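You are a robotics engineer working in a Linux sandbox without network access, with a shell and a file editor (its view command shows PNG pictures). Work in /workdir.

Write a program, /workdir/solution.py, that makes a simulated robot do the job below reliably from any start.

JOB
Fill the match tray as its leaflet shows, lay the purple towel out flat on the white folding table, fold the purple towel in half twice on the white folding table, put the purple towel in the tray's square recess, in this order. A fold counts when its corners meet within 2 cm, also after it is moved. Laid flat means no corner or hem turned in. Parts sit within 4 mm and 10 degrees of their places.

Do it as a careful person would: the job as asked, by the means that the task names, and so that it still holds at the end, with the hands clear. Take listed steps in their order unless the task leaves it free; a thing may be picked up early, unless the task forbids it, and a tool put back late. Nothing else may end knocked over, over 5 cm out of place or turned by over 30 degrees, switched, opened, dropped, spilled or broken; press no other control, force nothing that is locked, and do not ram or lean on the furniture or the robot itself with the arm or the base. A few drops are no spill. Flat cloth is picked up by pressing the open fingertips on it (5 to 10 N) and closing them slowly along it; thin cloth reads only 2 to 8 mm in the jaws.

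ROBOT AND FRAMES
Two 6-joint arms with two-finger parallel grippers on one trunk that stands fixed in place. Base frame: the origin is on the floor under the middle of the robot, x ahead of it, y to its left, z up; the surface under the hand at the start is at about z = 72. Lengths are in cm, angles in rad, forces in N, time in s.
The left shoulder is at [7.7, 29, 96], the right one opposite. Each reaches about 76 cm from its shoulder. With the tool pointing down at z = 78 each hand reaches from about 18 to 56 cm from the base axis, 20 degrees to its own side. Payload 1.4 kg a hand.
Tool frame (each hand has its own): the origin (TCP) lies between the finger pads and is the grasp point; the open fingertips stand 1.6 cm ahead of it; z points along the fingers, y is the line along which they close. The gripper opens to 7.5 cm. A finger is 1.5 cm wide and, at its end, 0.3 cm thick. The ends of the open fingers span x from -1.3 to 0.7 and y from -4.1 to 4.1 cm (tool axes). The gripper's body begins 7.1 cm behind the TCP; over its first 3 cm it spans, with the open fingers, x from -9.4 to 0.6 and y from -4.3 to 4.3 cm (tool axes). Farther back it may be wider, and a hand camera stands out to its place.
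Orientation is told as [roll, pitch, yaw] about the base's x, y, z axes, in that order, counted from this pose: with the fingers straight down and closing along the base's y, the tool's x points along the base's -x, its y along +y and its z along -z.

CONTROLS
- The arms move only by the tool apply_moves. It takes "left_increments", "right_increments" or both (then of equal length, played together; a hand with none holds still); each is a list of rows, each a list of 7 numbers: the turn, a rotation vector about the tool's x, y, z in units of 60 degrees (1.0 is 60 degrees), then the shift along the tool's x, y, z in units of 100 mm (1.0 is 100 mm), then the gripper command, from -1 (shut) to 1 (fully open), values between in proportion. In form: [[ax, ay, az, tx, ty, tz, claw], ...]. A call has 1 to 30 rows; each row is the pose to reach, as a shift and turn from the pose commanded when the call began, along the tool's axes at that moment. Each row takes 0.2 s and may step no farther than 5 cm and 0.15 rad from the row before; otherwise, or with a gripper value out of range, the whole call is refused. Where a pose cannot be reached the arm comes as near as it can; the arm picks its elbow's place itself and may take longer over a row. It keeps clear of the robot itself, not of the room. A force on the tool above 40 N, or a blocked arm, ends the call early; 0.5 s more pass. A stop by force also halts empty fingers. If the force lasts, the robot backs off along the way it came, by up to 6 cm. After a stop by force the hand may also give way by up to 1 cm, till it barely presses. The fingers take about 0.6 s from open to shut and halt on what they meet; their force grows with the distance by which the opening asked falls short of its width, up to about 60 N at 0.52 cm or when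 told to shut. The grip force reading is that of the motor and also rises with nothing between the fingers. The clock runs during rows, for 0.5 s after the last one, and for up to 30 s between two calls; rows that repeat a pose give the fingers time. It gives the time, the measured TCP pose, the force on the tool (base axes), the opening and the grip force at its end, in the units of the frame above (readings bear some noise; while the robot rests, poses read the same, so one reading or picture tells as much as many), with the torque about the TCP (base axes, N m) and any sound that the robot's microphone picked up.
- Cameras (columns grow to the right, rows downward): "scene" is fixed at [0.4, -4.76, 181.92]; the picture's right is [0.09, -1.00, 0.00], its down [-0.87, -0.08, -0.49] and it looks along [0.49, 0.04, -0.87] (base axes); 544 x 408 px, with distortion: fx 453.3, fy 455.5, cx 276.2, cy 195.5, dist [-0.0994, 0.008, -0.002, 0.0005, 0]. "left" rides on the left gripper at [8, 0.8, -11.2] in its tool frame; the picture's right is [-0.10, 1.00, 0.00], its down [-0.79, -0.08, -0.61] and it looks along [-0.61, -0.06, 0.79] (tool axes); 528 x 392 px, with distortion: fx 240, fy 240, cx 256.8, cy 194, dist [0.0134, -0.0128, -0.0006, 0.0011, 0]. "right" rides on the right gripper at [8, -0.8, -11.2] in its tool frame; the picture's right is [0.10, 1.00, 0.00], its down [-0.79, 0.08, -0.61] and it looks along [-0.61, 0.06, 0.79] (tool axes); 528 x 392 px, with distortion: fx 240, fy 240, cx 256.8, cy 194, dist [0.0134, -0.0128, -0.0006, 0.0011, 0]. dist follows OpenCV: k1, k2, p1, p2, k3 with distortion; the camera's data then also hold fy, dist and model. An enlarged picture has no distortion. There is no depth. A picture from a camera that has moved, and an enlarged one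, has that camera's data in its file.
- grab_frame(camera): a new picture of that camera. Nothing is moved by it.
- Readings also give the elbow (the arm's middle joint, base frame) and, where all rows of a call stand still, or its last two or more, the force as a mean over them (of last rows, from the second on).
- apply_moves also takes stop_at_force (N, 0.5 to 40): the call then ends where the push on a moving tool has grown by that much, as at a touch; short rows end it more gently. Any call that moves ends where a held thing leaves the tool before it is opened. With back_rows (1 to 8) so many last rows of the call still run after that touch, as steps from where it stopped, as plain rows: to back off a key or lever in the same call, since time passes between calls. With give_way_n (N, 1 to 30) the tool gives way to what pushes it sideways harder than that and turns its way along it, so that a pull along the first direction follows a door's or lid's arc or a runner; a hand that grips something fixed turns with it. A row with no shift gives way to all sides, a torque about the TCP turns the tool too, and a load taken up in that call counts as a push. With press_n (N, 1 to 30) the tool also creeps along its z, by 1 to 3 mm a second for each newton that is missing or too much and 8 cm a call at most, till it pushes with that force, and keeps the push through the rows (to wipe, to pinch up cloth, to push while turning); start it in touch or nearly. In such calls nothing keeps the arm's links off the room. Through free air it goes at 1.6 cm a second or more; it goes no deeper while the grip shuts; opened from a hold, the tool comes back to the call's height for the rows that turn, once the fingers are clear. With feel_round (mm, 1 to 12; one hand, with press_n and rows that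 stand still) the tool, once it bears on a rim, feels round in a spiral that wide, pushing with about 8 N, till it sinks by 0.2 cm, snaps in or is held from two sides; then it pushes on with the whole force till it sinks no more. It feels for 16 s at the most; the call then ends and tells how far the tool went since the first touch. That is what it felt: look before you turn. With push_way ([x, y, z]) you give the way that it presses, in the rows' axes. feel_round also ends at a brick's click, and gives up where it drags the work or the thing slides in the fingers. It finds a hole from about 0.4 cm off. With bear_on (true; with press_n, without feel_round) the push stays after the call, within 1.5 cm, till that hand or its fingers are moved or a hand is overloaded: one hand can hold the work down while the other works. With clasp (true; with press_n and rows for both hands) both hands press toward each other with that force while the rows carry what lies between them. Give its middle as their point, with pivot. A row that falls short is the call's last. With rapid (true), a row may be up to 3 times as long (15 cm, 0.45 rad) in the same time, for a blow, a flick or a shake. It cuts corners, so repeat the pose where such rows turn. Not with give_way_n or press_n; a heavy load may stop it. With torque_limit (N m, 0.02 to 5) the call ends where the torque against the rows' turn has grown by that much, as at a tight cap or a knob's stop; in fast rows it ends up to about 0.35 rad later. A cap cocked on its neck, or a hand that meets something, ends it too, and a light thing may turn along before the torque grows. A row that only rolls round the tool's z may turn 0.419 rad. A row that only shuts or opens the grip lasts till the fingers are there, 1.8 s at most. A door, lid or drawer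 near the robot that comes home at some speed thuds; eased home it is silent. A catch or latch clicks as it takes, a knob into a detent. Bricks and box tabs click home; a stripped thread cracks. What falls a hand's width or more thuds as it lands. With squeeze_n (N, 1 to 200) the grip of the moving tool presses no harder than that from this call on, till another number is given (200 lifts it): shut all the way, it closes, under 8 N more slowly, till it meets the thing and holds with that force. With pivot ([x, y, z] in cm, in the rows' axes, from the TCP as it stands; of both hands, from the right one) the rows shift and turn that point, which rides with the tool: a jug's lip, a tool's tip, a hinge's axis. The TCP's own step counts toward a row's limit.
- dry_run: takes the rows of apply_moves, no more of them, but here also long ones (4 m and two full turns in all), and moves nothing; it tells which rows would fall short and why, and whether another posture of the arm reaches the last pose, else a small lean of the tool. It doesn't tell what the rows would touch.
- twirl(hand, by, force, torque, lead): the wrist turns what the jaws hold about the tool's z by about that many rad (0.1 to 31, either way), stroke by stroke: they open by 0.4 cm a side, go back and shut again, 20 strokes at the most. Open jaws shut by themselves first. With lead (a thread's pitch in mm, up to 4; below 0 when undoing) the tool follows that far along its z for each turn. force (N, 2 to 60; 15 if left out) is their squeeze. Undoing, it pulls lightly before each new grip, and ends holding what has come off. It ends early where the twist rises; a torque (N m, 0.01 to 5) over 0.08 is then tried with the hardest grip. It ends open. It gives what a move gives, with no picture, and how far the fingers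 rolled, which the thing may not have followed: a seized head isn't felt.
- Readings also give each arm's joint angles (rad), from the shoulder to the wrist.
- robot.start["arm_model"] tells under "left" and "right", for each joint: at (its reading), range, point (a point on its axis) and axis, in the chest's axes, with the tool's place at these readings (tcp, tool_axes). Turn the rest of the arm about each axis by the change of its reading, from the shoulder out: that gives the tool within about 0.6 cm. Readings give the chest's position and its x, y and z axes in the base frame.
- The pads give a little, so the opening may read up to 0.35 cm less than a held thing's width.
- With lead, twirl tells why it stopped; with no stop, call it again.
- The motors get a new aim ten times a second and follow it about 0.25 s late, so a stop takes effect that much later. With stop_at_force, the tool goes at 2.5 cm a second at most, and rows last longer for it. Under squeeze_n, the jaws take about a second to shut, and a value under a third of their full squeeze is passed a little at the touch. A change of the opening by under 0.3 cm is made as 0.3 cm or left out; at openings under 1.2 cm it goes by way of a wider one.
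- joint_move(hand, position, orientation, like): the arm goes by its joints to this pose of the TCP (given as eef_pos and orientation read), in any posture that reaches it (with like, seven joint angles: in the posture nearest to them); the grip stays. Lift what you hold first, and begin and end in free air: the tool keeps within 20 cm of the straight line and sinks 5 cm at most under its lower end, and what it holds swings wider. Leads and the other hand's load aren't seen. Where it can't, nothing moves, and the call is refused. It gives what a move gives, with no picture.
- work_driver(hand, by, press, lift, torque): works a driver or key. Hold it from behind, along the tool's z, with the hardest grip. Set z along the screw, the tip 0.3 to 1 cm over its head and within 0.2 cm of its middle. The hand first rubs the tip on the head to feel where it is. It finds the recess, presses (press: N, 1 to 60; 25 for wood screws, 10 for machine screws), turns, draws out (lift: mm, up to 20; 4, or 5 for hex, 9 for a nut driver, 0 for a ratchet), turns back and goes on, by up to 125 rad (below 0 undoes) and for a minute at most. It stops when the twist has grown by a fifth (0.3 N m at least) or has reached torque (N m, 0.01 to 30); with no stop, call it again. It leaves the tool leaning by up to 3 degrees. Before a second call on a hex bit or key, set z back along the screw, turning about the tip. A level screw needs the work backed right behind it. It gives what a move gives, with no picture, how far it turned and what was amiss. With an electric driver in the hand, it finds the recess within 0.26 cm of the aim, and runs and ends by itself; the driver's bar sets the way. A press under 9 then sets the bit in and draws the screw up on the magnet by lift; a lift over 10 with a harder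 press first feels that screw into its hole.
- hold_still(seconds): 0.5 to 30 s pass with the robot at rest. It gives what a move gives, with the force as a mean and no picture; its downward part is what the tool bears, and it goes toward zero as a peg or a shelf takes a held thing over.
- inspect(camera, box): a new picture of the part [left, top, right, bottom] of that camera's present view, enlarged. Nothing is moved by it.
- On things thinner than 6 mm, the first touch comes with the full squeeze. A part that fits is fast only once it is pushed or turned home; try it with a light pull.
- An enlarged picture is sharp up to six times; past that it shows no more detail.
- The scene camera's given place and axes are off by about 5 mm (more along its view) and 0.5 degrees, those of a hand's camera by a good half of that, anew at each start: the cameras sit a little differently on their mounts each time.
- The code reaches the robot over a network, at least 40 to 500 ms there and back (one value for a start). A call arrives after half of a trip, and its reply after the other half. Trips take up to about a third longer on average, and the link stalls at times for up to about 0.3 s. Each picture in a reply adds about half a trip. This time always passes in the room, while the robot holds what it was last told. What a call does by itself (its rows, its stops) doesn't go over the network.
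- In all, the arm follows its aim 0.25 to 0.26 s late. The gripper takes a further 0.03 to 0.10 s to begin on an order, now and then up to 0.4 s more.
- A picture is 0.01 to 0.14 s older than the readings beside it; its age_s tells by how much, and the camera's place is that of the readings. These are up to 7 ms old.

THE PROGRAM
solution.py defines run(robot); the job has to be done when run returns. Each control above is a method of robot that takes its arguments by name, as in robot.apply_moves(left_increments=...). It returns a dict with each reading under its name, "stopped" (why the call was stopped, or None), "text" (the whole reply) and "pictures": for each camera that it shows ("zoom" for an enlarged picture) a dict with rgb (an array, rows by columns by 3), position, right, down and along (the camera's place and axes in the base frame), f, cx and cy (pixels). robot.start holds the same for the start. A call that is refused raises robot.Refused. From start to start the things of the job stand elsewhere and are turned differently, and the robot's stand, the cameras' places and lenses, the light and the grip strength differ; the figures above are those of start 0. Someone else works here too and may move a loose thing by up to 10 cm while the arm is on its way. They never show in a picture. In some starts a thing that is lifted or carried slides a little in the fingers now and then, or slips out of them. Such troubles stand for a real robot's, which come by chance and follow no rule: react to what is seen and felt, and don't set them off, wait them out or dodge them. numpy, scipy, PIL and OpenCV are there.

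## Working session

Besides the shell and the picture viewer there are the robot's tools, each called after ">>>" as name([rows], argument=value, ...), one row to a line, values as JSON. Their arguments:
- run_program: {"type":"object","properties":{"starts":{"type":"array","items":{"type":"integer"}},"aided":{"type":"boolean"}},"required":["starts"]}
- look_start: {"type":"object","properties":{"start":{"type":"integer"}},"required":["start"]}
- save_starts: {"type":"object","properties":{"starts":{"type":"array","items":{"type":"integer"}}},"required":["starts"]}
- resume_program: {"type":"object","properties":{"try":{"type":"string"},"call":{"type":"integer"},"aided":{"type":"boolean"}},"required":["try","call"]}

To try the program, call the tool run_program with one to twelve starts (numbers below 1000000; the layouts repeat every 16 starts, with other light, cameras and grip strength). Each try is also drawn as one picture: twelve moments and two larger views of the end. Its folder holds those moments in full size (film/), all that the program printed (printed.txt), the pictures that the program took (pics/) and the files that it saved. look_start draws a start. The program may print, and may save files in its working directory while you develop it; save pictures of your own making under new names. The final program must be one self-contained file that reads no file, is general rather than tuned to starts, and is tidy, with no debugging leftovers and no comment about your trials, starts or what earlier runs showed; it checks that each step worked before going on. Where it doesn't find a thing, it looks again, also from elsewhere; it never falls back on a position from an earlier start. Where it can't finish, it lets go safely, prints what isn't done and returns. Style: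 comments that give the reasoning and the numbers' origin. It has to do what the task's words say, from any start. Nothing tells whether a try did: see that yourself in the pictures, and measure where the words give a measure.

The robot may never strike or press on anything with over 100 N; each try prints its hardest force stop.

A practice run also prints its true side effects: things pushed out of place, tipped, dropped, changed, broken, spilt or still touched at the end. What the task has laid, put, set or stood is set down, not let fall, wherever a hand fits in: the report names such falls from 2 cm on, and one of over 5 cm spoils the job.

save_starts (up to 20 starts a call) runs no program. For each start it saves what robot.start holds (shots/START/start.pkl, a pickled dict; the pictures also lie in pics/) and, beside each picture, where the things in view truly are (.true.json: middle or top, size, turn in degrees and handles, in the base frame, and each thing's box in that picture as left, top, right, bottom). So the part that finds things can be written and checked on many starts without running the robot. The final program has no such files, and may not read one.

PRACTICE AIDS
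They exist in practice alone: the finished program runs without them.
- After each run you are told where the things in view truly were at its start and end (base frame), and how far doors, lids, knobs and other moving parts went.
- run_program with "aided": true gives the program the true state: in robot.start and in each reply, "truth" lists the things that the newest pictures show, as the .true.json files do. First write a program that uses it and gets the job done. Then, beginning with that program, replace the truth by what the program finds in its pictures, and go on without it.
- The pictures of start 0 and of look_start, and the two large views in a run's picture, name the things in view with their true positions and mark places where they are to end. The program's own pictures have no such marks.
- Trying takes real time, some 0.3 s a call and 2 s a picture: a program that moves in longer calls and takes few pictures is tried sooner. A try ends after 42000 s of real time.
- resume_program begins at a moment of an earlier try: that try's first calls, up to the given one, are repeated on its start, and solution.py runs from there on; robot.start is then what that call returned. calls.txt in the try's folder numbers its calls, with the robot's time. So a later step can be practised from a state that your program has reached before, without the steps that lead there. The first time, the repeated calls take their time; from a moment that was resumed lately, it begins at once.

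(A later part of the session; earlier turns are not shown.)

```bash
cd /workdir && cat src/30_tray.py src/90_main.py
```

```text
# -------------------------------------------------------------------------------------------------- edge fitting

def search_edges(view, outline, reach, contrast):
    """Looks for a model's edges in a picture, up to reach (cm) across each of them.

    outline holds points, their tangents and the directions that lead out of the thing. contrast(inner, outer, deep)
    rates a step between two colours, given the pixels a little farther inside as well. Returns which points were
    found, their pixels and the edges' normals in the picture.
    """
    points, tangents, outward = outline
    pixels = view.project(points)
    normals = (view.project(points + 0.02 * tangents) - pixels)[:, ::-1] * [1, -1]
    normals *= np.sign(((view.project(points + 0.02 * outward) - pixels) * normals).sum(1, keepdims=True))
    normals /= np.maximum(np.linalg.norm(normals, axis=1, keepdims=True), 1e-9)
    span = max(reach * view.scale(points.mean(0)), 2.5)
    steps = np.linspace(-span, span, 2 * min(int(span * 3), 40) + 1)
    line = pixels[:, None] + normals[:, None] * steps[None, :, None]
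    half = normals[:, None] * max(0.8, span / 30)
    strength = contrast(sample(view.smooth, line - half), sample(view.smooth, line + half), line - 3 * half)
    strength *= view.shows(line) & (sample(view.hidden, line) == 0)
    best = np.clip(strength.argmax(1), 1, len(steps) - 2)
    a, b, c = (strength[np.arange(len(points)), best + k] for k in (-1, 0, 1))
    found = (b > 0.04) & (b >= np.maximum(a, c)) & (np.minimum(a, c) > 0) & (sample(view.hidden, pixels) == 0)
    shift = steps[best] + (steps[1] - steps[0]) * (c - a) / (2 * np.maximum(2 * b - a - c, 1e-6))
    return found, pixels + normals * shift[:, None], normals


def fit_edges(model, guess, spread, reaches, contrast):
    """Fits model(x) -> (view, outline) to the picture's edges; spread tells how far x may be from its guess.

    Returns x, and the share of the outline's points in sight that lie on an edge.
    """
    x = guess = np.array(guess, float)
    for reach in reaches:
        view, outline = model(x)
        found, pixels, normals = search_edges(view, outline, reach, contrast)
        scale = view.scale(outline[0].mean(0))
        grain = max(0.5, 0.015 * scale)     # how well one edge point is known, in pixels

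        def misfit(x):
            view, outline = model(x)
            return np.r_[((view.project(outline[0]) - pixels) * normals).sum(1)[found] / grain, (x - guess) / spread]

        def loss(z):
            # Edge points that are far off are outliers and lose their weight; the guess keeps its pull.
            k = np.r_[np.full(found.sum(), max(1.0, reach * scale / 6 / grain) ** 2), np.full(len(x), 1e6)]
            return np.array([k * np.log1p(z / k), 1 / (1 + z / k), np.zeros(len(z))])

        result = least_squares(misfit, x, loss=loss, x_scale=spread, max_nfev=12)
        x = result.x
    view, outline = model(x)
    pixels = view.project(outline[0])
    in_sight = (view.shows(pixels) & (sample(view.hidden, pixels) == 0)).sum()
    return x, (abs(result.fun[:-len(x)]) < 2.5).sum() / max(in_sight, min(0.3 * len(pixels), 36))


def ring(centre, radius, count):
    """The outline of a level circle."""
    outward = np.array([toward(2 * math.pi * (i + 0.5) / count) for i in range(count)])
    return np.array([centre + radius * outward, np.cross(UP, outward), outward])


def oblong(centre, half, step, yaw=0.0):
    """The outline of a level rectangle, without its very corners."""
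    sides = []
    for i in range(4):
        out, along = toward(yaw + i * math.pi / 2), toward(yaw + (i + 1) * math.pi / 2)
        length = half[1 - i % 2]
        shares = np.linspace(-1, 1, max(4, round(2 * length / step))) * (length - min(0.4, 0.25 * length))
        sides += [[centre + half[i % 2] * out + share * along, along, out] for share in shares]
    return np.array(sides).transpose(1, 0, 2)


# ----------------------------------------------------------------------------------------------------- the tray
# In the tray's own axes u runs along it toward the pockets and v to the left. The measures were taken from enlarged
# pictures. Each hole is (u, v, radius or half width, square or not), named after what the leaflet puts in it.

TRAY_HALF, TRAY_TOP, TRAY_FLOOR = (16.8, 10.6), TABLE + 1.8, TABLE + 0.4
RECESS_U, RECESS_HALF = -6.5, (9.5, 9.8)
HOLES = {'white ball': (6.8, 7.0, 2.2, False), 'red ball': (6.8, 0.0, 2.2, False),
         'yellow ball': (6.8, -7.0, 2.2, False), 'blue chalk': (13.8, 8.5, 1.3, True),
         'green chalk': (13.8, 4.1, 1.3, True), 'timer': (13.8, -0.2, 1.3, False), 'pick': (13.8, -4.1, 0.9, False),
         'shaper': (13.8, -8.3, 1.5, False)}


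def tray_outline():
    """All edges of the tray's top in its own axes, and which of them are the outer ones."""
    inner = [oblong(at((RECESS_U, 0), TRAY_TOP), RECESS_HALF, 0.7)]
    for u, v, size, square in HOLES.values():
        centre = at((u, v), TRAY_TOP)
        inner.append(oblong(centre, (size, size), 0.4) if square else ring(centre, size, 24))
    inner = np.concatenate(inner, 1) * np.array([1, 1, -1])[:, None, None]
    edges = np.concatenate([inner, oblong(at((0, 0), TRAY_TOP), TRAY_HALF, 0.7)], 1)
    return edges, np.arange(edges.shape[1]) >= inner.shape[1]


def woodiness(view):
    return view.tint(24, 13, 0.33, 0.16)


def purple(view):
    """Where the towel shows. Seen at a slant it has a pale sheen, so the limit follows how vivid it looks."""
    vivid = view.hsv[..., 1][view.tint(282, 30, 0.15, 0.2) > 0.5]
    return view.tint(282, 30, min(0.17, 0.42 * np.median(vivid)) if len(vivid) > 200 else 0.17, 0.1)


class Tray:
    EDGES, OUTER = tray_outline()

    def __init__(self, x, y, yaw):
        self.centre, self.yaw, self.axes = np.array([x, y, 0.0]), yaw, rot([0, 0, yaw])

    def point(self, u, v, z=TRAY_TOP):
        return self.centre + self.axes @ [u, v, z]

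    def local(self, points):
        return (np.asarray(points) - self.centre) @ self.axes

    def corners(self):
        return np.array([self.point(i * TRAY_HALF[0], j * TRAY_HALF[1]) for i in (-1, 1) for j in (-1, 1)])

    @staticmethod
    def spot(view, near=None):
        """The tray's rough pose, by laying its pattern of wood and felt over the picture at every turn; or None."""
        cell = 0.5
        chart = Chart(near.centre - 38, near.centre + 38, cell) if near else Chart((-10, -90), (110, 90), cell)
        seen = 1 - view.hidden.astype(np.float32)
        layers = [chart.draw(view, seen * layer, TRAY_TOP) for layer in (
            woodiness(view), view.tint(131, 24, 0.2, 0.1), ramp(view.hsv[..., 2], 0.5, 0.6) * (view.hsv[..., 1] < 0.15))]
        grid = Chart((-22, -22), (22.01, 22.01), cell).xy

        def match(yaw):
            u, v = np.moveaxis(grid @ rot([0, 0, yaw])[:2, :2], -1, 0)
            outside = np.maximum(abs(u) - TRAY_HALF[0], abs(v) - TRAY_HALF[1])
            felt = (abs(u - RECESS_U) < RECESS_HALF[0]) & (abs(v) < RECESS_HALF[1])
            for hole in HOLES.values():
                felt |= np.hypot(u - hole[0], v - hole[1]) < hole[2]
            body, rim = outside < 0, (outside > 0) & (outside < 2)
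            wood = body & ~felt
            patterns = wood - 0.5 * felt - 0.5 * rim, 1.0 * felt - wood - 0.5 * rim, 0.3 * rim - body
            brown, green, white = (cv2.filter2D(layer, -1, np.float32(pattern) * cell ** 2, borderType=cv2.BORDER_CONSTANT)
                                   for layer, pattern in zip(layers, patterns))
            # Green alone may be a shirt, so it counts only as far as there is wood with it.
            _, best, _, pixel = cv2.minMaxLoc(brown + np.minimum(green, 3 * brown) + white)
            return best, *chart.places(pixel), yaw

        best = max(map(match, near.yaw + np.arange(-5, 6) * 8 * DEG if near else np.arange(45) * 8 * DEG))
        best = max(map(match, best[3] + np.arange(-3, 4) * 1.5 * DEG))
        return Tray(*best[1:]) if best[0] > 150 else None      # the whole tray has 712 cm2

    def fit(self, view, turn, shift, reaches):
        """The view with its camera moved so that the tray, where it is taken to be, meets its edges in the picture.

        turn and shift tell how far the camera may be off. Also returns how much of the outline fits.
        """
        edges = self.EDGES @ self.axes.T
        edges[0] += self.centre
        # Where the tray's outer wall shows, its top edge is wood against wood.
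        used = ~(self.OUTER & (((view.c - edges[0]) * edges[2]).sum(1) > -1))
        edges, outer, wood = edges[:, used], self.OUTER[used, None], view.tint(18, 26, 0.13, 0.1)    # glare pales it

        def contrast(inner, beyond, deep):
            # Wood is redder than felt and shadow, and far less blue than the table.
            return np.where(outer, (beyond - inner)[..., 2], (inner - beyond)[..., 0]) * (sample(wood, deep) > 0.5)

        change, quality = fit_edges(lambda x: (view.moved(x), edges), np.zeros(6), np.repeat([turn, shift], 3),
                                    reaches, contrast)
        return view.moved(change), quality

    def as_seen(self, view, fitted):
        """Where the tray is if the camera is at view's place, given the view fitted to this tray."""
        turn = view.R @ fitted.R.T
        middle = view.c + turn @ (self.point(0, 0) - fitted.c)
        return Tray(middle[0], middle[1], heading(turn @ self.axes[:, 0]))


# -------------------------------------------------------------------------------------------------- calibration

APEX = np.array([0.68, 0.13, 1.53])     # the point of a fingertip that stands out in its hand's picture (y past the pad)
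WIDE = (1.3, 0.9, 0.5, 0.3, 0.15)       # search reaches (cm) after a rough guess


def vantage(arm, target, yaw, tilt, distance, off_axis=17 * DEG):
    """The tool pose that shows a point from that far away; by default where the fingers leave the picture free."""
    R = attitude(yaw, tilt)
    return target - R @ (distance * np.array([-math.sin(off_axis), 0, math.cos(off_axis)]) + arm.eye), R


def bare_table(*views, towel_too=False):
    """A chart of the table, and on it how far (cm) each place is from anything that is not plain, white table.

    With towel_too, the towel and its shadow count as table.
    """
    chart, bare = Chart((10, -70), (75, 80), 0.5), False
    for view in views:
        white = (view.hsv[..., 2] > 0.55) & (view.hsv[..., 1] < 0.2) & (view.hidden == 0)
        bare |= chart.draw(view, white.astype(np.float32), TABLE) > 0.6
        if towel_too:
            bare |= cv2.dilate(chart.draw(view, purple(view), TABLE), np.ones((7, 7), np.uint8)) > 0.5
    return chart, cv2.distanceTransform(np.pad(bare, 1).astype(np.uint8), cv2.DIST_L2, 5)[1:-1, 1:-1] * chart.cell


def fingertips(rig, arm):
    """Where the two open fingertips are in their hand's picture; None unless both stand against something plain."""
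    p, R, _ = arm.pose
    apexes = [APEX * [1, sign, 1] + [0, sign * arm.gap / 2, 0] for sign in (-1, 1)]
    view = arm.camera(np.zeros(3), np.eye(3), rig.look(arm, [p + R @ apex for apex in apexes], 1.6))
    value, pixels = view.hsv[..., 2], []
    grid = np.stack(np.meshgrid(*map(np.arange, view.size)), -1)
    for apex in apexes:
        expected, scale = view.project(apex), view.scale(apex)
        ahead = unit(view.project(apex + [0.05, 0, 0.1]) - expected)
        near = np.linalg.norm(grid - expected, axis=-1) < 1.4 * scale
        dark, bright = np.percentile(value[near], [4, 60])
        finger = (near & (value < (dark + bright) / 2)).astype(np.uint8)
        contours = cv2.findContours(finger, cv2.RETR_EXTERNAL, cv2.CHAIN_APPROX_NONE)[0]
        if bright - dark < 0.2 or not contours:
            return None
        contour = max(contours, key=cv2.contourArea)[:, 0].astype(float)
        reach = contour @ ahead
        tip = contour[reach > reach.max() - 0.06 * scale].mean(0)
        tip += ahead * (reach.max() + 0.5 - tip @ ahead)
        # A true tip is a wedge of about 100 degrees with nothing else dark around it.
        around = np.linalg.norm(grid - tip, axis=-1) < 0.5 * scale
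        if norm(tip - expected) > 1.1 * scale or not 0.23 < finger[around].mean() < 0.34:
            return None
        pixels.append(tip)
    # A shift of the camera moves both tips alike.
    apart = np.diff(pixels - view.project(apexes), axis=0)[0] / view.scale(apexes[0])
    return (view, np.array(apexes), np.array(pixels)) if abs(apart[0]) < 0.55 and abs(apart[1]) < 0.2 else None


def measure_fingertips(rig, arm, chart, room):
    """Holds the open fingers over the barest stretches of table until their tips have been measured."""
    options = []
    for turn, reach, tilt in itertools.product(range(-70, 71, 10), range(34, 66, 4), (0, 20)):
        target = at(SHOULDER[arm.side] + reach * toward(turn * DEG), TABLE)
        p, R = vantage(arm, target, turn * DEG, tilt * DEG, 29 + tilt / 2, 30 * DEG)
        if arm.slack(p, R) > 0.1 and p[0] > 27:
            behind = [target + k * (8 + tilt / 8) * R[:, 1] for k in (-1, 1)]
            options.append((min(sample(room, chart.pixels(behind)).min(), 8) - 0.02 * reach, p, R))
    options.sort(key=lambda option: -option[0])
    for _, p, R in options[:12:3]:
        rig.go(arm, p, R, OPEN)
        tips = fingertips(rig, arm)
        if tips:
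            return tips
    return None


def tray_postures(rig, arm, tray):
    """Safe tool poses that show the tray, near ones first, and as unlike each other as may be."""
    target = tray.point(2, 0)
    radial = heading(target - SHOULDER[arm.side])
    poses = []
    for distance in 29, 36, 44, 52, 60:
        for turn, tilt in itertools.product((0, -25, 25, -55, 55), (0, 12, 24, 36, 45)):
            p, R = vantage(arm, target, radial + turn * DEG, tilt * DEG, distance)
            if (85 < p[2] < 99 and arm.slack(p, R) > 0.12 and (p + R @ arm.eye)[2] > 93 and p[0] > 24
                    and tray.local(p)[0] < 12):
                poses.append((p, R))
        if len(poses) >= 10:
            break
    postures = np.array([arm.joints(*pose)[0] * [2, 2, 2, 1, 1, 0.6] for pose in poses])
    order = [0] if poses else []
    while len(order) < min(len(poses), 7):
        order.append(int(np.linalg.norm(postures[:, None] - postures[order], axis=-1).min(1).argmax()))
    return [poses[i] for i in order]


def calibrate(rig):
    """Finds the joints' offsets, the three cameras' true places and the tray, all from pictures of the tray.

    The readings are off by up to 6 degrees, but nearly all of that is one constant for each joint.
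    """
    left, right = rig.arms.values()
    tray = Tray.spot(rig.look())
    rig.park(left, right, clear=tray and tray.corners())
    overview = rig.look()
    tray = (Tray.spot(overview) or tray or search_with_hand(rig, right, Tray.spot)
            or search_with_hand(rig, left, Tray.spot))
    if tray is None:
        raise Trouble('the tray was not found')
    scene = rig.look(None, tray.corners(), 4.0)
    fitted, scene_quality = tray.fit(scene, 0.01, 0.7, WIDE)
    if scene_quality > 0.4:
        tray = tray.as_seen(scene, fitted)
    tips, sights = {}, []
    for arm in left, right:
        tips[arm] = measure_fingertips(rig, arm, *bare_table(overview))
        count = 0
        for p, R in tray_postures(rig, arm, tray):
            rig.go(arm, p, R)
            view = rig.look(arm, tray.corners(), 4.0)
            rough = Tray.spot(view, tray)
            if rough:
                fitted, quality = rough.fit(view, 0.08, 2.0, WIDE)
                if quality > 0.5:
                    sights.append((arm, arm.read, rough.local(fitted.c), rough.axes.T @ fitted.R))
                    count += 1
            if count == 3:
                break
        if count < 2:
            raise Trouble(f'the {arm.side} camera could not measure the tray')
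    seen, tray = tray.point(0, 0), adjust(rig, tray, sights, tips)
    # The hands may place the tray 3 cm from where the scene camera saw it, so that camera is first turned to match.
    aim = np.cross(unit(seen - scene.c), unit(tray.point(0, 0) - scene.c))
    fitted, quality = tray.fit(scene.moved(np.r_[aim, 0, 0, 0]), 0.01, 0.7, WIDE)
    if quality > 0.4:
        rig.scene.c, rig.scene.R = fitted.c, fitted.R
    return tray


def adjust(rig, tray, sights, tips):
    """Solves for the tray's pose and, for each arm, its joint offsets, its camera's place and the TCP's error."""
    arms = list(rig.arms.values())
    first = np.array([*tray.centre[:2], tray.yaw] + [0.0] * 30)
    # How far each may be off, as the task describes them: degrees at the wrist, yet only millimetres at the TCP.
    spread = np.array([0.9, 0.9, 0.009] + 2 * ([0.007] * 3 + [0.032] * 3 + [0.3] * 3 + [0.005] * 3 + [0.1] * 3))

    def unpack(x):
        copies = {arm: copy.copy(arm) for arm in arms}
        for (arm, other), own in zip(copies.items(), x[3:].reshape(2, 15)):
            other.eye, other.eye_axes = arm.eye + own[6:9], rot(own[9:12]) @ arm.eye_axes
            other.trim(SAG + own[:6], own[12:])
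        return Tray(*x[:3]), copies

    def misfit(x):
        tray, copies = unpack(x)
        errors = []
        for arm, read, place, axes in sights:
            p, R = copies[arm].pose_at(read)
            eye, eye_axes = p + R @ copies[arm].eye, R @ copies[arm].eye_axes
            sight = (TRAY_TOP * UP - place) @ axes
            # The joints' play leaves 1.2 mm and 0.25 degrees unexplained; a far, slanting view tells less.
            far = max(1.0, (norm(sight) / 30) ** 2)
            errors += [(eye + eye_axes @ sight - tray.point(0, 0)) / (0.12 + 0.002 * norm(sight) * far),
                       rotvec(tray.axes @ axes @ eye_axes.T) / (0.0045 * far)]
        for arm in arms:
            if tips[arm]:
                view, apexes, pixels = tips[arm]
                view = copies[arm].camera(np.zeros(3), np.eye(3), view)
                errors.append((view.project(apexes) - pixels).ravel() / view.scale(apexes[0]) / 0.015)
        errors = np.concatenate(errors)
        return np.r_[(x - first) / spread, errors / (1 + (errors / 3) ** 2) ** 0.25]     # outliers count for less

    tray, copies = unpack(least_squares(misfit, first, x_scale=spread).x)
    for arm, other in copies.items():
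        arm.offset, arm.shift, arm.eye, arm.eye_axes = other.offset, other.shift, other.eye, other.eye_axes
    return tray


def search_with_hand(rig, arm, find):
    """Sweeps a hand's camera over the table until find(view) gives something."""
    result = None
    for turn in 0, 35, 70:
        yaw = (turn - 10) * DEG * (-1 if arm.side == 'left' else 1)
        rig.go(arm, at(SHOULDER[arm.side] + 38 * toward(yaw), 97.0), attitude(yaw, 15 * DEG))
        result = find(rig.look(arm))
        if result:
            break
    return result


# ------------------------------------------------------------------------------------------------------ the job

STEPS = ('fill the tray', 'lay the towel flat', 'fold it in half', 'fold it in half again', 'put it in the recess')


def review(table):
    """Looks into the tray once more. A part that no picture shows in its seat counts as not seated again."""
    unseen = table.parts
    views = itertools.chain(*(table.views_of(table.tray.point(u, 0), 30, 16) for u in (10, 15)))
    while unseen and (view := next(views, None)):
        unseen = [part for part in unseen if not check_seated(table, view, part)]
    for part in unseen:
        part.centre, part.likeness = None, 0.0
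    return not unseen


def run(robot):
    rig, towel, undone = Rig(robot), None, STEPS
    try:
        table = Table(rig, calibrate(rig))
        fill_tray(table)
        undone, towel = STEPS[1:], Towel(table)
        towel.work()
        undone, towel = STEPS[:1], None
        if not review(table):
            fill_tray(table)
        print('The job is done.')
    except (Trouble, robot.Refused) as trouble:
        if towel and towel.folds is not None:
            undone = undone[towel.folds + 1:]
        print(f'Stopped, because {trouble}. Not done: {", ".join(undone)}.')
    rig.park(*rig.arms.values())
```

```bash
cd /workdir && cat src/dev2.py tmp/hooks.py tmp/e9.py tmp/e10.py tmp/ed.py; cat build.sh
```

```text
# ---- development hooks (logging only)
import pickle as _pk, time as _tm, os as _os, sys as _sys, traceback as _tb
np.set_printoptions(precision=2, suppress=True, linewidth=190)
class Capped(Exception): pass
class D:
    first=None; hard=1200; real=6000; t0=_tm.time(); n=0; truth={}; rig=None; time=0; tag=''; f=None
START=int(_os.getcwd().rsplit('start',1)[-1]) if 'start' in _os.getcwd() else -1
def log(*a):
    if D.f is None: D.f=open('dev.txt','a',buffering=1)
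    print('[%6.1f %4d p%d]'%(D.time,_tm.time()-D.t0,D.n),*[round(float(x),3) if isinstance(x,(float,np.floating)) else x for x in a],file=D.f)
class _Spy:
    def __init__(s,robot):
        s._r=robot; s.start=robot.start; s.Refused=robot.Refused; s._note(robot.start)
    def _note(s,r):
        D.time=r.get('time',D.time)
        for t in r.get('truth') or []: D.truth[t['name']]=t
        if r.get('stopped'): log('STOPPED',r['stopped'])
        D.last=r
        if D.first is None: D.first=D.time;D.t0=_tm.time()
        if D.time-D.first>D.hard or _tm.time()-D.t0>D.real: D.hard=D.real=1e9;raise Capped
        return r
    def __getattr__(s,k):
        f=getattr(s._r,k)
        return lambda **kw: s._note(f(**kw))
_init=Rig.__init__
def _i(self,robot):
    _init(self,_Spy(robot)); D.rig=self
Rig.__init__=_i
_look=Rig.look
def _l(self,arm=None,*a,**k):
    v=_look(self,arm,*a,**k)
    _os.makedirs('v',exist_ok=True)
    white=arm.white if arm else self.white
    d={k:x for k,x in v.__dict__.items() if k not in('rgb','hsv','smooth','hidden')}
    d.update(png=cv2.imencode('.png',np.round(v.rgb*white).astype('u1'))[1],hid=cv2.imencode('.png',v.hidden)[1],white=white,cam=arm.side if arm else 'scene',
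             tag=D.tag or _sys._getframe(1).f_code.co_name,truth=dict(D.truth),time=D.time,
             arms={s:dict(read=x.read,offset=x.offset,shift=x.shift,eye=x.eye,eye_axes=x.eye_axes,gap=x.gap,opening=x.opening,force=x.force) for s,x in self.arms.items()})
    _pk.dump(d,open('v/%03d.pkl'%D.n,'wb')); v.number=D.n; D.n+=1
    return v
Rig.look=_l
NAMES={'white ball':'white match ball','red ball':'red match ball','yellow ball':'yellow match ball','blue chalk':'blue match chalk','green chalk':'green match chalk','timer':'sand shot timer','pick':'capped tip pick','shaper':'round tip shaper'}
def spy(owner,name,fmt=None):
    f=owner[name] if isinstance(owner,dict) else getattr(owner,name)
    def g(*a,**k):
        try: r=f(*a,**k)
        except Exception as e:
            log(name,'RAISED',repr(e)); raise
        try: log(name,*(fmt(r,*a,**k) if fmt else [r]))
        except IndexError: pass
        except Exception as e: log(name,"fmt error",repr(e))
        return r
    if isinstance(owner,dict): owner[name]=g
    else: setattr(owner,name,g)
G=globals()
spy(Tray,'fit',lambda r,s,v,*a:['q',r[1],'dc',r[0].c-v.c,'dR',rotvec(r[0].R@v.R.T)/DEG])
spy(G,'fingertips',lambda r,rig,arm:[arm.side,r and (r[2]-r[0].project(r[1])).ravel()/r[0].scale(r[1][0])])
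spy(G,'adjust',lambda r,rig,*a:['tray',r.centre,r.yaw/DEG,*[(a.offset/DEG,a.shift,a.eye) for a in rig.arms.values()]])
def _terr(part,c):
    t=D.truth.get(NAMES[part.name]); return None if t is None or c is None else np.array(c)-t['centre']
spy(G,'plan',lambda r,t,p:[p.name,'cost',r[0],r[1].side,'take yaw/tilt',heading(-r[2][:,0])/DEG,math.asin(r[2][2,0]*-1)/DEG,'seat' if r[4] is None else r[4],'put',heading(-r[3][:,0])/DEG,math.asin(r[3][2,0]*-1)/DEG])
spy(G,'close_look',lambda r,t,a,p:[r,p.centre,'vs truth',_terr(p,p.centre)])
spy(G,'take_part',lambda r,t,a,p,R:[r and r[0],'gap',a.gap])
spy(G,'sight_seat',lambda r,t,a,p,h:['foot off',p.centre-p.height/2*p.axes[:,2]-r[0],'true',_trueoff(p)-p.height/2*(p.axes[:,2]-UP)-1.4*UP,'lean',p.axes[:2,2]/DEG])
spy(G,'seat_in_pocket',lambda r,t,a,p,h,*k:[r,'foot z',(a.pose[0]+a.pose[1]@h[0])[2]-p.height/2-TRAY_TOP,'F',a.force])
_move=Rig.move
def _m(self,paths,*a,**k):
    r=_move(self,paths,*a,**k);f=_sys._getframe(1)
    if f.f_code.co_name=='push':
        L=f.f_back.f_locals;log('      push',np.array([L['low'],L['aside'],UP])@(L['where']()-L['mouth']),'F',np.array([L['low'],L['aside'],UP])@L['arm'].force)
    return r
Rig.move=_m
spy(G,'check_seated',lambda r,t,a,p:[r,'true off',_trueoff(p),D.truth.get(NAMES[p.name],{}).get('tilt')])
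spy(Table,'search',lambda r,t,w:[[(p.name,round(p.likeness,2),None if p.centre is None else round(norm(_terr(p,p.centre)[:2]),1) if _terr(p,p.centre) is not None else '?') for p in w]])
def _trueoff(p):
    T=D.truth.get('wooden match tray');t=D.truth.get(NAMES[p.name])
    return None if not(T and t) else np.array(t['centre'])-p.seat(Tray(*T['centre'][:2],(T['yaw']+90)*DEG))
_play=Rig.play
def _p(self,tracks,touching,options):
    r=_play(self,tracks,touching,options)
    if r: log('PLAY STOP',r,[(a.side,a.pose[0],t[-1][0]) for a,t in tracks.items()])
    return r
Rig.play=_p
_pfit=Part.fit
def _pf(self,view,c,ax,*a):
    r=_pfit(self,view,c,ax,*a)
    if _sys._getframe(1).f_code.co_name not in('pale_sightings','<genexpr>'): log('   pfit',self.name,'q',r[2],'d',r[0]-c)
    return r
Part.fit=_pf

def tw(): return D.truth.get('purple towel',{})
def own(): return np.array(tw().get('own_corners',np.zeros((4,3))),float)
def tilt_of(R): return round(hand_yaw(R)/DEG),round(math.asin(-R[2,0])/DEG)
def spread4():
    o=own();return 'maxH %.2f max3 %.2f'%(max(norm((a-b)[:2]) for a in o for b in o),max(norm(a-b) for a in o for b in o))
def corners_line(): return ['open',tw().get('lies_open',0),'top',tw().get('top_z'),own().tolist(),spread4()]
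_oblong=Outline.oblong
def _ob(r):
    c=_oblong(r);f=c is not None and Figure(c);o=own()
    log('   outline area %.0f seen %.2f miss %.2f wavy %.2f'%(r.area,r.seen.mean(),getattr(r,'missing',9),getattr(r,'wavy',9)),f and (np.array(f.depths),np.array(f.widths)),
        'err',f and np.array([np.linalg.norm((o-k)[:,:2],axis=1).min() for k in c]))
    return c
Outline.oblong=_ob
spy(Towel,'see',lambda r,s:['folds',s.folds,bool(r[0]),[round(h[0],2) for h in sorted(r[1],reverse=True)[:4]],'\n      TRUE',*corners_line()])
spy(Towel,'find_site',lambda r,s:[r.middle,heading(r.ahead)/DEG])
spy(Towel,'plan_spread',lambda r,s,h:[[(len(g.sides),g.point[:2]) for g in h],r and ['cost',round(float(r[0]),1),'way',r[5][0].round(1),[(a.side,tilt_of(r[1][a]),tilt_of(r[2][a])) for a in r[1]]]])
spy(Grasp,'found_by',lambda r,s,rig,arm:[arm.side,s.point,r and r.point-s.point,'to true',r and (lambda d:d[np.linalg.norm(d[:,:2],axis=1).argmin()])(own()-r.point)])
spy(G,'pinch',lambda r,rig,g,ax:[[(a.side,tilt_of(ax[a]),'gap',round(a.gap,2),'tip',tip_of(a),'bite',r[a]) for a in r]])
spy(G,'follow',lambda r,rig,curve,rows,start=0,end=1.:[rows,[(a.side[0],tip_of(a),'off',tip_of(a)-s[0],round(a.gap,2)) for a,s in curve(end).items()]])
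spy(Towel,'fold');spy(Towel,'put_down');spy(Towel,'spread');spy(G,'review')
spy(Towel,'see_packet',lambda r,s:[r[1],'END',s.table.tray.local(own()).round(1).tolist(),spread4(),'top',tw().get('top_z'),'\n     CORNERS',*corners_line()])
_move2=Rig.move
def _m2(self,paths,*a,**k):
    r=_move2(self,paths,*a,**k);f=_sys._getframe(1)
    if f.f_code.co_name in('pinch','release'):
        for arm in paths:
            g=f.f_locals['grasps'][arm];R=f.f_locals['axes'][arm];p,Q,_=arm.pose
            fi=g.finger(R,arm.gap);fo=fi*[1,-1,1];i,o=p+Q@fi-g.point,p+Q@fo-g.point
            log('      ',f.f_code.co_name,arm.side[0],'inner %.2f z %.2f outer %.2f z %.2f gap %.2f'%(i@g.inward,i[2],o@g.inward,o[2],arm.gap),'F',arm.force)
    return r
Rig.move=_m2
_follow=follow
def follow(rig,curve,rows,start=0.,end=1.):
    _follow(rig,curve,rows,start,end)
    who=_sys._getframe(1).f_code.co_name
    if SHOTS and (who=='stow' or who=='fold' and rows==7 or who=='spread' and rows in(18,) or who=='unfold' and rows==4):
        D.tag=who+' %d'%rows
        arms=list(curve(0))
        if who!='spread': [rig.look(a,[tip_of(a)],8) for a in arms]
        if who!='fold' and rows>10: rig.look(None,[tip_of(a)-8*UP for a in arms],20)
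        D.tag='';log('   own',own().tolist(),spread4())
SHOTS=True
def packet():
    """corner offsets in the packet's frame (x toward the fold-1 crease, y away from the fold-2 crease), top to bottom"""
    o=own();m=o.mean(0);d=unit((np.array(tw()['centre'])-m)*[1,1,0]);A=rot([0,0,heading(d)+math.pi/4])
    p=(o[np.argsort(-o[:,2])]-[0,0,72.3])@A
    return 'PACKET '+' '.join('[%.1f %.1f %.1f]'%tuple(q-p[-1]*[1,1,0]) for q in p)+' '+spread4()
spy(G,'transfer',lambda r,t,s,e,route,*a,**k:[bool(r),getattr(route,'args',[''])[0]] if _sys._getframe(2).f_code.co_name!='plan_spread' else [][0])
spy(Towel,'plan_stow',lambda r,s,a,f:[tilt_of(r[2]),tilt_of(r[3]),'end',s.table.tray.local(r[1].point)])
spy(G,'scoop',lambda r,rig,a,g,R:['gap',round(a.gap,2),'tip',tip_of(a),'F',a.force])
spy(G,'approach',lambda r,rig,stops:[][0])
def closeups(self,tag,hand=True):
    """pictures for developing the corner check"""
    rig,table=self.rig,self.table
    rig.park(*self.hands,clear=square_about(self.middle,16))
    o=own();spots=[o[o[:,1].argmax()]]+([o[o[:,1].argmin()]] if self.folds==1 else [])
    for p in spots: D.tag=tag+' scene';rig.look(None,[p],5)
    if hand:
        D.tag=tag+' hand';arm=rig.arms['left' if tag!='stowed' else 'right']
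        pose=table.lookout(arm,at(o.mean(0),TABLE),28)
        if pose:
            rig.go(arm,*pose,OPEN)
            for p in spots: rig.look(arm,[p],5)
    D.tag='';log('closeups',tag,'CORNERS',*corners_line())
CLOSE=True

CLOSE=False
_cs=corner_spread
def corner_spread(view,corner,diagonal,layers):
    r=_cs(view,corner,diagonal,layers);o=own();o=o[np.argsort(np.linalg.norm((o-corner)[:,:2],axis=1))[:layers]]
    log('   corner_spread',layers,r,'true',cdist(o[:,:2],o[:,:2]).max());return r
spy(Towel,'corners_meet')
spy(G,'plan_standing',lambda r,t,p:[p.name,p.centre,p.axes[:,2],r and (r[0].side,r[1][0],tilt_of(r[1][1]),r[2][0],tilt_of(r[2][1]))])
spy(G,'stand_up',lambda r,t,p,*a:[D.truth.get(NAMES[p.name])])
CAP=1000
_see9=Towel.see
def _s9(self):
    if D.time>CAP and self.folds is None or D.time>CAP+100: raise Trouble('dev cap')
    return _see9(self)
Towel.see=_s9
_fetch9=fetch
def fetch(table,part):
    if D.time>CAP-300: raise Trouble('dev cap')
    return _fetch9(table,part)
_run=run
def run(robot):
    try: _run(robot)
    except Exception as e:
        log(_tb.format_exc()); print('error',repr(e))
    D.rig.look();log('FINAL CORNERS',*corners_line());print(spread4())

CLOTH_ONLY=(4,5,12,20,21,28,36,37,44,52,53,60)
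K=CLOTH_ONLY.index(START) if START in CLOTH_ONLY else 0
PEEL={2:(0.35,0.6,0.85,0.6)[K//3],4:(0.0,0.4,0.2,0.2)[K//3]}
def fill_tray(table): table.search(table.parts)
def review(table): return True
FORCE={1:[K%2==0],2:[True],3:[True]}
_cm=Towel.corners_meet
def _cm2(self,figure):
    k=3 if figure.middle[2]>TABLE+0.2 else self.folds
    r=_cm(self,figure)
    if FORCE[k] and FORCE[k].pop(): log('FORCED',k,r);return False
    return r
Towel.corners_meet=_cm2
spy(Towel,'unfold',lambda r,s,f,n,stowed=False:[r,n,stowed,PEEL])
_see9=Towel.see
def _s9(self):
    r=_see9(self)
    if D.time>430 or _tm.time()-D.t0>2000: raise Trouble('dev cap')
    return r
Towel.see=_s9
D.hard=520;D.real=2500
_run=run
def run(robot):
    try: _run(robot)
    except Exception as e:
        log(_tb.format_exc()); print('error',repr(e))
    D.rig.look();log('FINAL CORNERS',*corners_line());print(spread4())
def sub(path,old,new,count=1):
    path='/workdir/src/'+path;s=open(path).read()
    assert old in s,(path,old[:60])
    open(path,'w').write(s.replace(old,new) if count==0 else s.replace(old,new,count))
def between(path,a,b,new):
    path='/workdir/src/'+path;s=open(path).read();i=s.index(a);j=s.index(b,i) if b else len(s)
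    open(path,'w').write(s[:i]+new+s[j:])
B,R,T,P,F,C,M,DV='10_base.py','20_rig.py','30_tray.py','40_parts.py','50_fill.py','60_cloth.py','90_main.py','dev2.py'
#!/bin/bash
# usage: build.sh files...
cat "$@" > /workdir/solution.py
```

```bash
cd /workdir && sed -n 1,175p src/50_fill.py; cat tmp/cl.py; cat tmp/f3.py; ls runs 2>/dev/null | tail -5; ls
```

```text
# ------------------------------------------------------------------------------------- what stands on the table

# The robot's own shelf, measured in side views, and the 7 mm that the robot keeps from it.
SHELF = np.array([[-9.0, -46.0, 80.8], [16.7, 46.0, 88.9]])
LEAFLET = 28.0      # the leaflet's foot lies this far along the tray from its middle, and it leans away from there


@functools.cache
def gripper_points(arm, opening):
    """Points all over the outside of the fingers, the gripper's body, the wrist and the camera, in the tool's axes."""
    points = []
    for z in np.arange(TIP, FINGER[-1, 0], -0.75):
        low, high, thick = (np.interp(-z, -FINGER[:, 0], FINGER[:, i]) for i in (1, 2, 3))
        points += [(x, sign * (opening / 2 + y), z) for x in np.linspace(low, high, 2 + int((high - low) / 1.5))
                   for y in (0, thick) for sign in (-1, 1)]
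    points += itertools.product(np.linspace(-9.4, 0.7, 5), np.linspace(-5, 5, 5), (-6.5, -9.0))
    points += [(-4.4 + 3.6 * d[0], 3.6 * d[1], z) for d in ring(np.zeros(3), 1, 8)[0] for z in (-12, -16, -20)]
    points += [(x, 0, -11.8) for x in (1, 3, 5)]
    points += itertools.product((7.2, 10.4), np.sign(arm.eye[1]) * 0.8 + np.array([-1.6, 1.6]), (-10.5, -13.7))
    return np.array(points)


def outside_box(points, low, high):
    return np.linalg.norm(np.maximum(np.maximum(low - points, points - high), 0), axis=-1)


class Table:
    """The tray, the parts and the towel, as last seen."""

    def __init__(self, rig, tray):
        self.rig, self.tray, self.first_tray = rig, tray, tray
        self.parts = [Part(name) for name in KINDS]
        self.towel = np.zeros((0, 2))
        self.chart = self.room = None

    def holds(self, place):
        """Whether a place is in front of the robot and of the leaflet, not far from the tray and within reach."""
        u, v, _ = self.first_tray.local(place)
        return (place[0] > 12 and u < LEAFLET and abs(v) < 62
                and min(norm((place - shoulder)[:2]) for shoulder in SHOULDER.values()) < 72)

    def covered(self, view, parts, margin=0.25):
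        """Where the robot or one of these parts covers a picture."""
        mask = view.hidden.copy()
        for part in parts:
            if part.centre is not None:
                mask |= hull_mask(view, part.contour(view, part.centre, part.axes), margin)
        return mask

    def note(self, view):
        """Takes in where a picture shows the parts that are not in the tray yet."""
        corners = self.tray.corners()
        tray = hull_mask(view, np.r_[corners, corners - 1.8 * UP], 0.7)
        for part in sorted(self.parts, key=lambda part: not (part.ball and part.colour)):
            if part.seated:
                continue
            # A sliver of a ball has the colour of the pick or the shaper; wood and felt have those of three parts.
            others = [other for other in self.parts if other is not part and (other.seated or other.ball and other.colour)]
            blocked = self.covered(view, others, 0.5)
            if part.name in ('green chalk', 'timer', 'shaper'):
                blocked |= tray
            for likeness, centre, axes in sorted(part.sightings(view, blocked), key=lambda seen: -seen[0]):
                if likeness > 0.45 and self.holds(centre) and all(norm(centre - no) > 1.5 for no in part.refuted):
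                    same = part.centre is not None and norm(centre - part.centre) < 3
                    if likeness > min(part.likeness - 0.1 * same, 0.7):
                        part.centre, part.axes, part.likeness = centre, axes, likeness
                    break

    def overview(self):
        """Parks the arms and takes in the table from the scene camera, with the towel and the bare ground."""
        rig = self.rig
        area = np.array([self.tray.point(u, v, TABLE) for u in (-20, LEAFLET) for v in (10, 52)])
        rig.park(*rig.arms.values(), clear=area)
        whole = rig.look()
        self.chart, self.room = bare_table(whole)
        self.towel = self.chart.xy[::3, ::3][self.chart.draw(whole, purple(whole), TABLE + 1.5)[::3, ::3] > 0.5]
        self.note(rig.look(None, area, 2.0))
        return whole

    def search(self, wanted):
        """Looks from one place after another until all the wanted parts have been seen clearly."""
        def found():
            return all(part.likeness > 0.6 for part in wanted)

        whole = self.overview()
        if not found():
            self.note(whole)
        for u, v in (-9, 25), (10, 25), (-9, 43), (12, 43), (-5, 0), (10, 0), (0, 62):
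            views = self.views_of(self.tray.point(u, v, TABLE))
            while not found() and (view := next(views, None)):
                self.note(view)

    @staticmethod
    def lookout(arm, target, distance):
        """The pose, as upright as the arm allows, from which a hand's camera shows a place; or None."""
        poses = (vantage(arm, target, heading(target - SHOULDER[arm.side]) + turn * DEG, tilt * DEG, distance)
                 for turn in (0, 30, -30) for tilt in (0, 8, 15, 25, 35, -10))
        return next(((p, R) for p, R in poses if arm.slack(p, R) > 0.1 and p[0] > 22 and p[2] > 84
                     and (p + R @ arm.eye)[2] > 94), None)

    def views_of(self, target, distance=34, margin=None):
        """Yields a picture of a place from each hand that can get one, the nearer arm first."""
        for arm in sorted(self.rig.arms.values(), key=lambda arm: norm(target - SHOULDER[arm.side])):
            pose = self.lookout(arm, target, distance)
            if pose:
                self.rig.go(arm, *pose, OPEN)
                yield self.rig.look(arm, margin and [target], margin)

    def clearance(self, points, skip=None, ground=True):
        """How near some points come to the parts (but skip), the shelf, the leaflet and, with ground, tray and table."""
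        u, v, z = self.first_tray.local(points).T
        gaps = [outside_box(points, *SHELF), np.maximum(LEAFLET + 0.6 * (z - TABLE) - u, abs(v - 10) - 24)]
        if ground:
            half = np.array([*TRAY_HALF, 0])
            gaps += [z - TABLE - 0.3, outside_box(self.tray.local(points), -half, half + TRAY_TOP * UP)]
        for part in self.parts:
            if part is not skip and part.centre is not None:
                own = (points - part.centre) @ part.axes
                if part.ball:
                    gaps.append(np.linalg.norm(own, axis=1) - BALL)
                else:
                    beside = np.hypot(own[:, 0], own[:, 1]) - part.half * (1.3 if part.square else 1)
                    gaps.append(np.hypot(np.maximum(beside, 0), np.maximum(abs(own[:, 2]) - part.height / 2, 0)))
        return min(gap.min() for gap in gaps)

    def measure_tray(self, view, carried=(), reaches=(0.6, 0.35, 0.2, 0.12)):
        """Fits the tray in a hand's picture, leaving out what the parts hide. Returns the fitted view, or None."""
        view = copy.copy(view)
        view.hidden = self.covered(view, [part for part in self.parts if part.seated] + list(carried), 0.35)
        fitted, quality = self.tray.fit(view, 0.006, 0.4, reaches)
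        return fitted if quality > 0.55 else None

    def update_tray(self, arm, carried=()):
        """Finds the tray again from above, also if it has been moved; the parts in it go along."""
        for attempt in range(3):
            view = self.rig.look(arm)
            fitted = self.measure_tray(view, carried, (1.0, 0.6, 0.35, 0.2))
            tray = self.tray.as_seen(view, fitted) if fitted else Tray.spot(self.rig.look() if attempt else view, self.tray)
            if tray:
                self.tray = tray
                for part in self.parts:
                    if part.seated:
                        part.centre, part.axes = part.seat(tray), tray.axes
            if fitted:
                return
        raise Trouble('the tray could not be found again')


# ---------------------------------------------------------------------------------------------- filling the tray

TILTS = (-38, -30, -20, -10, 0, 8, 15, 22, 28, 34)    # degrees
LEAN = 14 * DEG     # a part goes into its pocket leaning so, which puts its low edge 4 to 8 mm ahead of the high one
SQUEEZE = 30.0      # N; some ten times a ball's weight, and gentle enough for the chalk's card box


def width_in(part, axes, R):
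    """How wide a part is between the jaws."""
    return 2 * part.half * (abs(R[:, 1] @ axes[:, :2]).sum() if part.square else 1)


def jaws_for(part, axes, R):
    """The opening that takes a part in with 8 mm to spare on each side."""
    return min(OPEN, width_in(part, axes, R) + 1.6)


def hand_for(part, centre, R):
    """Where the TCP must be to hold an upright part or a ball with its middle there."""
    if part.ball:
        return centre - R @ [-0.3, 0, 0.5]
    # The fingertips take the top 1.2 to 2.2 cm only, so that they stay above the tray when the part is down in it.
    depth = min(part.height - 2.05, 1.6)
    return centre + (part.height / 2 - depth) * UP - R @ [0, 0, 1.2]

# helpers for clean runs: pictures with their cameras
exec(open('/workdir/tmp/lib.py').read())
import os,re
def pics(r,s):
    d=rundir(r,s);T={int(l.split()[0]):float(l.split()[1]) for l in open(d+'/calls.txt') if l.strip() and l.split()[0].isdigit()};out=[]
    for f in sorted(glob.glob(d+'/pics/*.json'),key=lambda f:int(os.path.basename(f).split('_')[0])):
        if 'true' in f: continue
        n=int(os.path.basename(f).split('_')[0]);j=json.load(open(f));j.update(n=n,t=T.get(n,0),file=f[:-5]+'.png',scene=j['position'][2]>125);out.append(j)
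    return out
def view(j,white=None):
    rgb=cv2.imread(j['file'])[:,:,::-1];v=View({**j,'rgb':rgb},table_white(rgb) if white is None else white);v.n,v.t=j['n'],j['t'];return v
def topdown(v,mid,half,px=220,z=72.5):
    ch=Chart(np.array(mid[:2])-half,np.array(mid[:2])+half,2*half/px);im=ch.draw(v,np.ascontiguousarray(v.rgb),z)
    im=np.clip(im[::-1,::-1,::-1],0,1)**.7*235;return cv2.resize(im.astype('u1'),(px,px))
def label(im,t,s=.45):
    cv2.putText(im,t,(2,13),0,s,(0,0,0),3);cv2.putText(im,t,(2,13),0,s,(0,255,255),1);return im
def grid(rows,out='/workdir/tmp/a.png',n=10):
    L=[]
    for ims in rows:
        ims=list(ims)
        while len(ims)%n: ims.append(ims[0]*0)
        L+=[np.hstack(ims[i:i+n]) for i in range(0,len(ims),n)]
    cv2.imwrite(out,np.vstack(L))
def rounds(r,s):
    P=pics(r,s);w=table_white(cv2.imread(rundir(r,s)+'/pics/000_scene.png')[:,:,::-1]);out=[]
    for a,b in zip(P,P[1:]):
        if a['scene'] and b['scene'] and b['n']==a['n']+1 and 'zoom' not in a['file'] and a['t']>200:
            m=towel_middle(view(a,w))
            if m: out.append((view(b,w),m[0]))
    return out
if __name__=='__main__':
    r=int(sys.argv[1]);rows=[]
    for s in map(int,sys.argv[2:]):
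        rows.append([label(topdown(v,m,21,160),f'{s} {v.n} {v.t:.0f}s',.4) for v,m in rounds(r,s)])
    grid(rows,n=12)
# every second fold in the logged runs: camera corrections along the rim, and the true outcome
import sys,re,glob,numpy as np
np.set_printoptions(precision=1,suppress=True,linewidth=200,floatmode='fixed',sign=' ')
V=lambda s:np.array([float(x) for x in s.split()])
for d in sorted(glob.glob('/workdir/runs/04[0-9]_start*/dev.txt')):
    L=open(d).read().split('\n');n=0;pend=False;F=[];o1=None
    for l in L:
        m=re.search(r'found_by (\w+) \[([^\]]*)\] \[([^\]]*)\]',l)
        if m: F.append(V(m[3]))
        if '] fold True' in l: pend=True;n+=1;G=F[-4:]
        if '] unfold True' in l: n-=1
        if 'TRUE open' in l:
            o=np.array(eval(re.search(r'(\[\[.*\]\])',l)[1]));op=float(l.split('open')[1].split()[0])
            if op>0.93:
                e=[o[1]-o[0],o[2]-o[1]];a=max([k*x for x in e for k in(1,-1)],key=lambda x:x[0]);a=a/np.linalg.norm(a);lf=np.cross([0,0,1],a);A=np.array([a,lf])
                idx={(i,j):int((o@(i*a+j*lf)).argmax()) for i in(1,-1) for j in(1,-1)};order=[idx[-1,-1],idx[1,-1],idx[1,1],idx[-1,1]];n=0
            elif pend:
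                p=o[order]@A.T
                if n==1: R,Lf=p[1]-p[0],p[2]-p[3];p1=p
                elif n==2: print(d.split('/')[-2],'yaw %3.0f'%np.degrees(np.arctan2(a[1],a[0])),'R',R,'L',Lf,'corr',A@G[-2],A@G[-1],'| D-A',p[0]-p[3],'C-D',p[1]-p[0],'B-A',p[2]-p[3],'Amoved',p[3]-p1[3])
            pend=False
045_start151
045_start152
045_start153
045_start154
045_start155
__pycache__
build.sh
clean_v1.py
pics
runs
shots
solution.py
src
src_bak_ctx12
src_bak_ctx13
src_bak_ctx14a
src_bak_ctx15
src_bak_ctx16
src_bak_ctx17
start0
tmp
```

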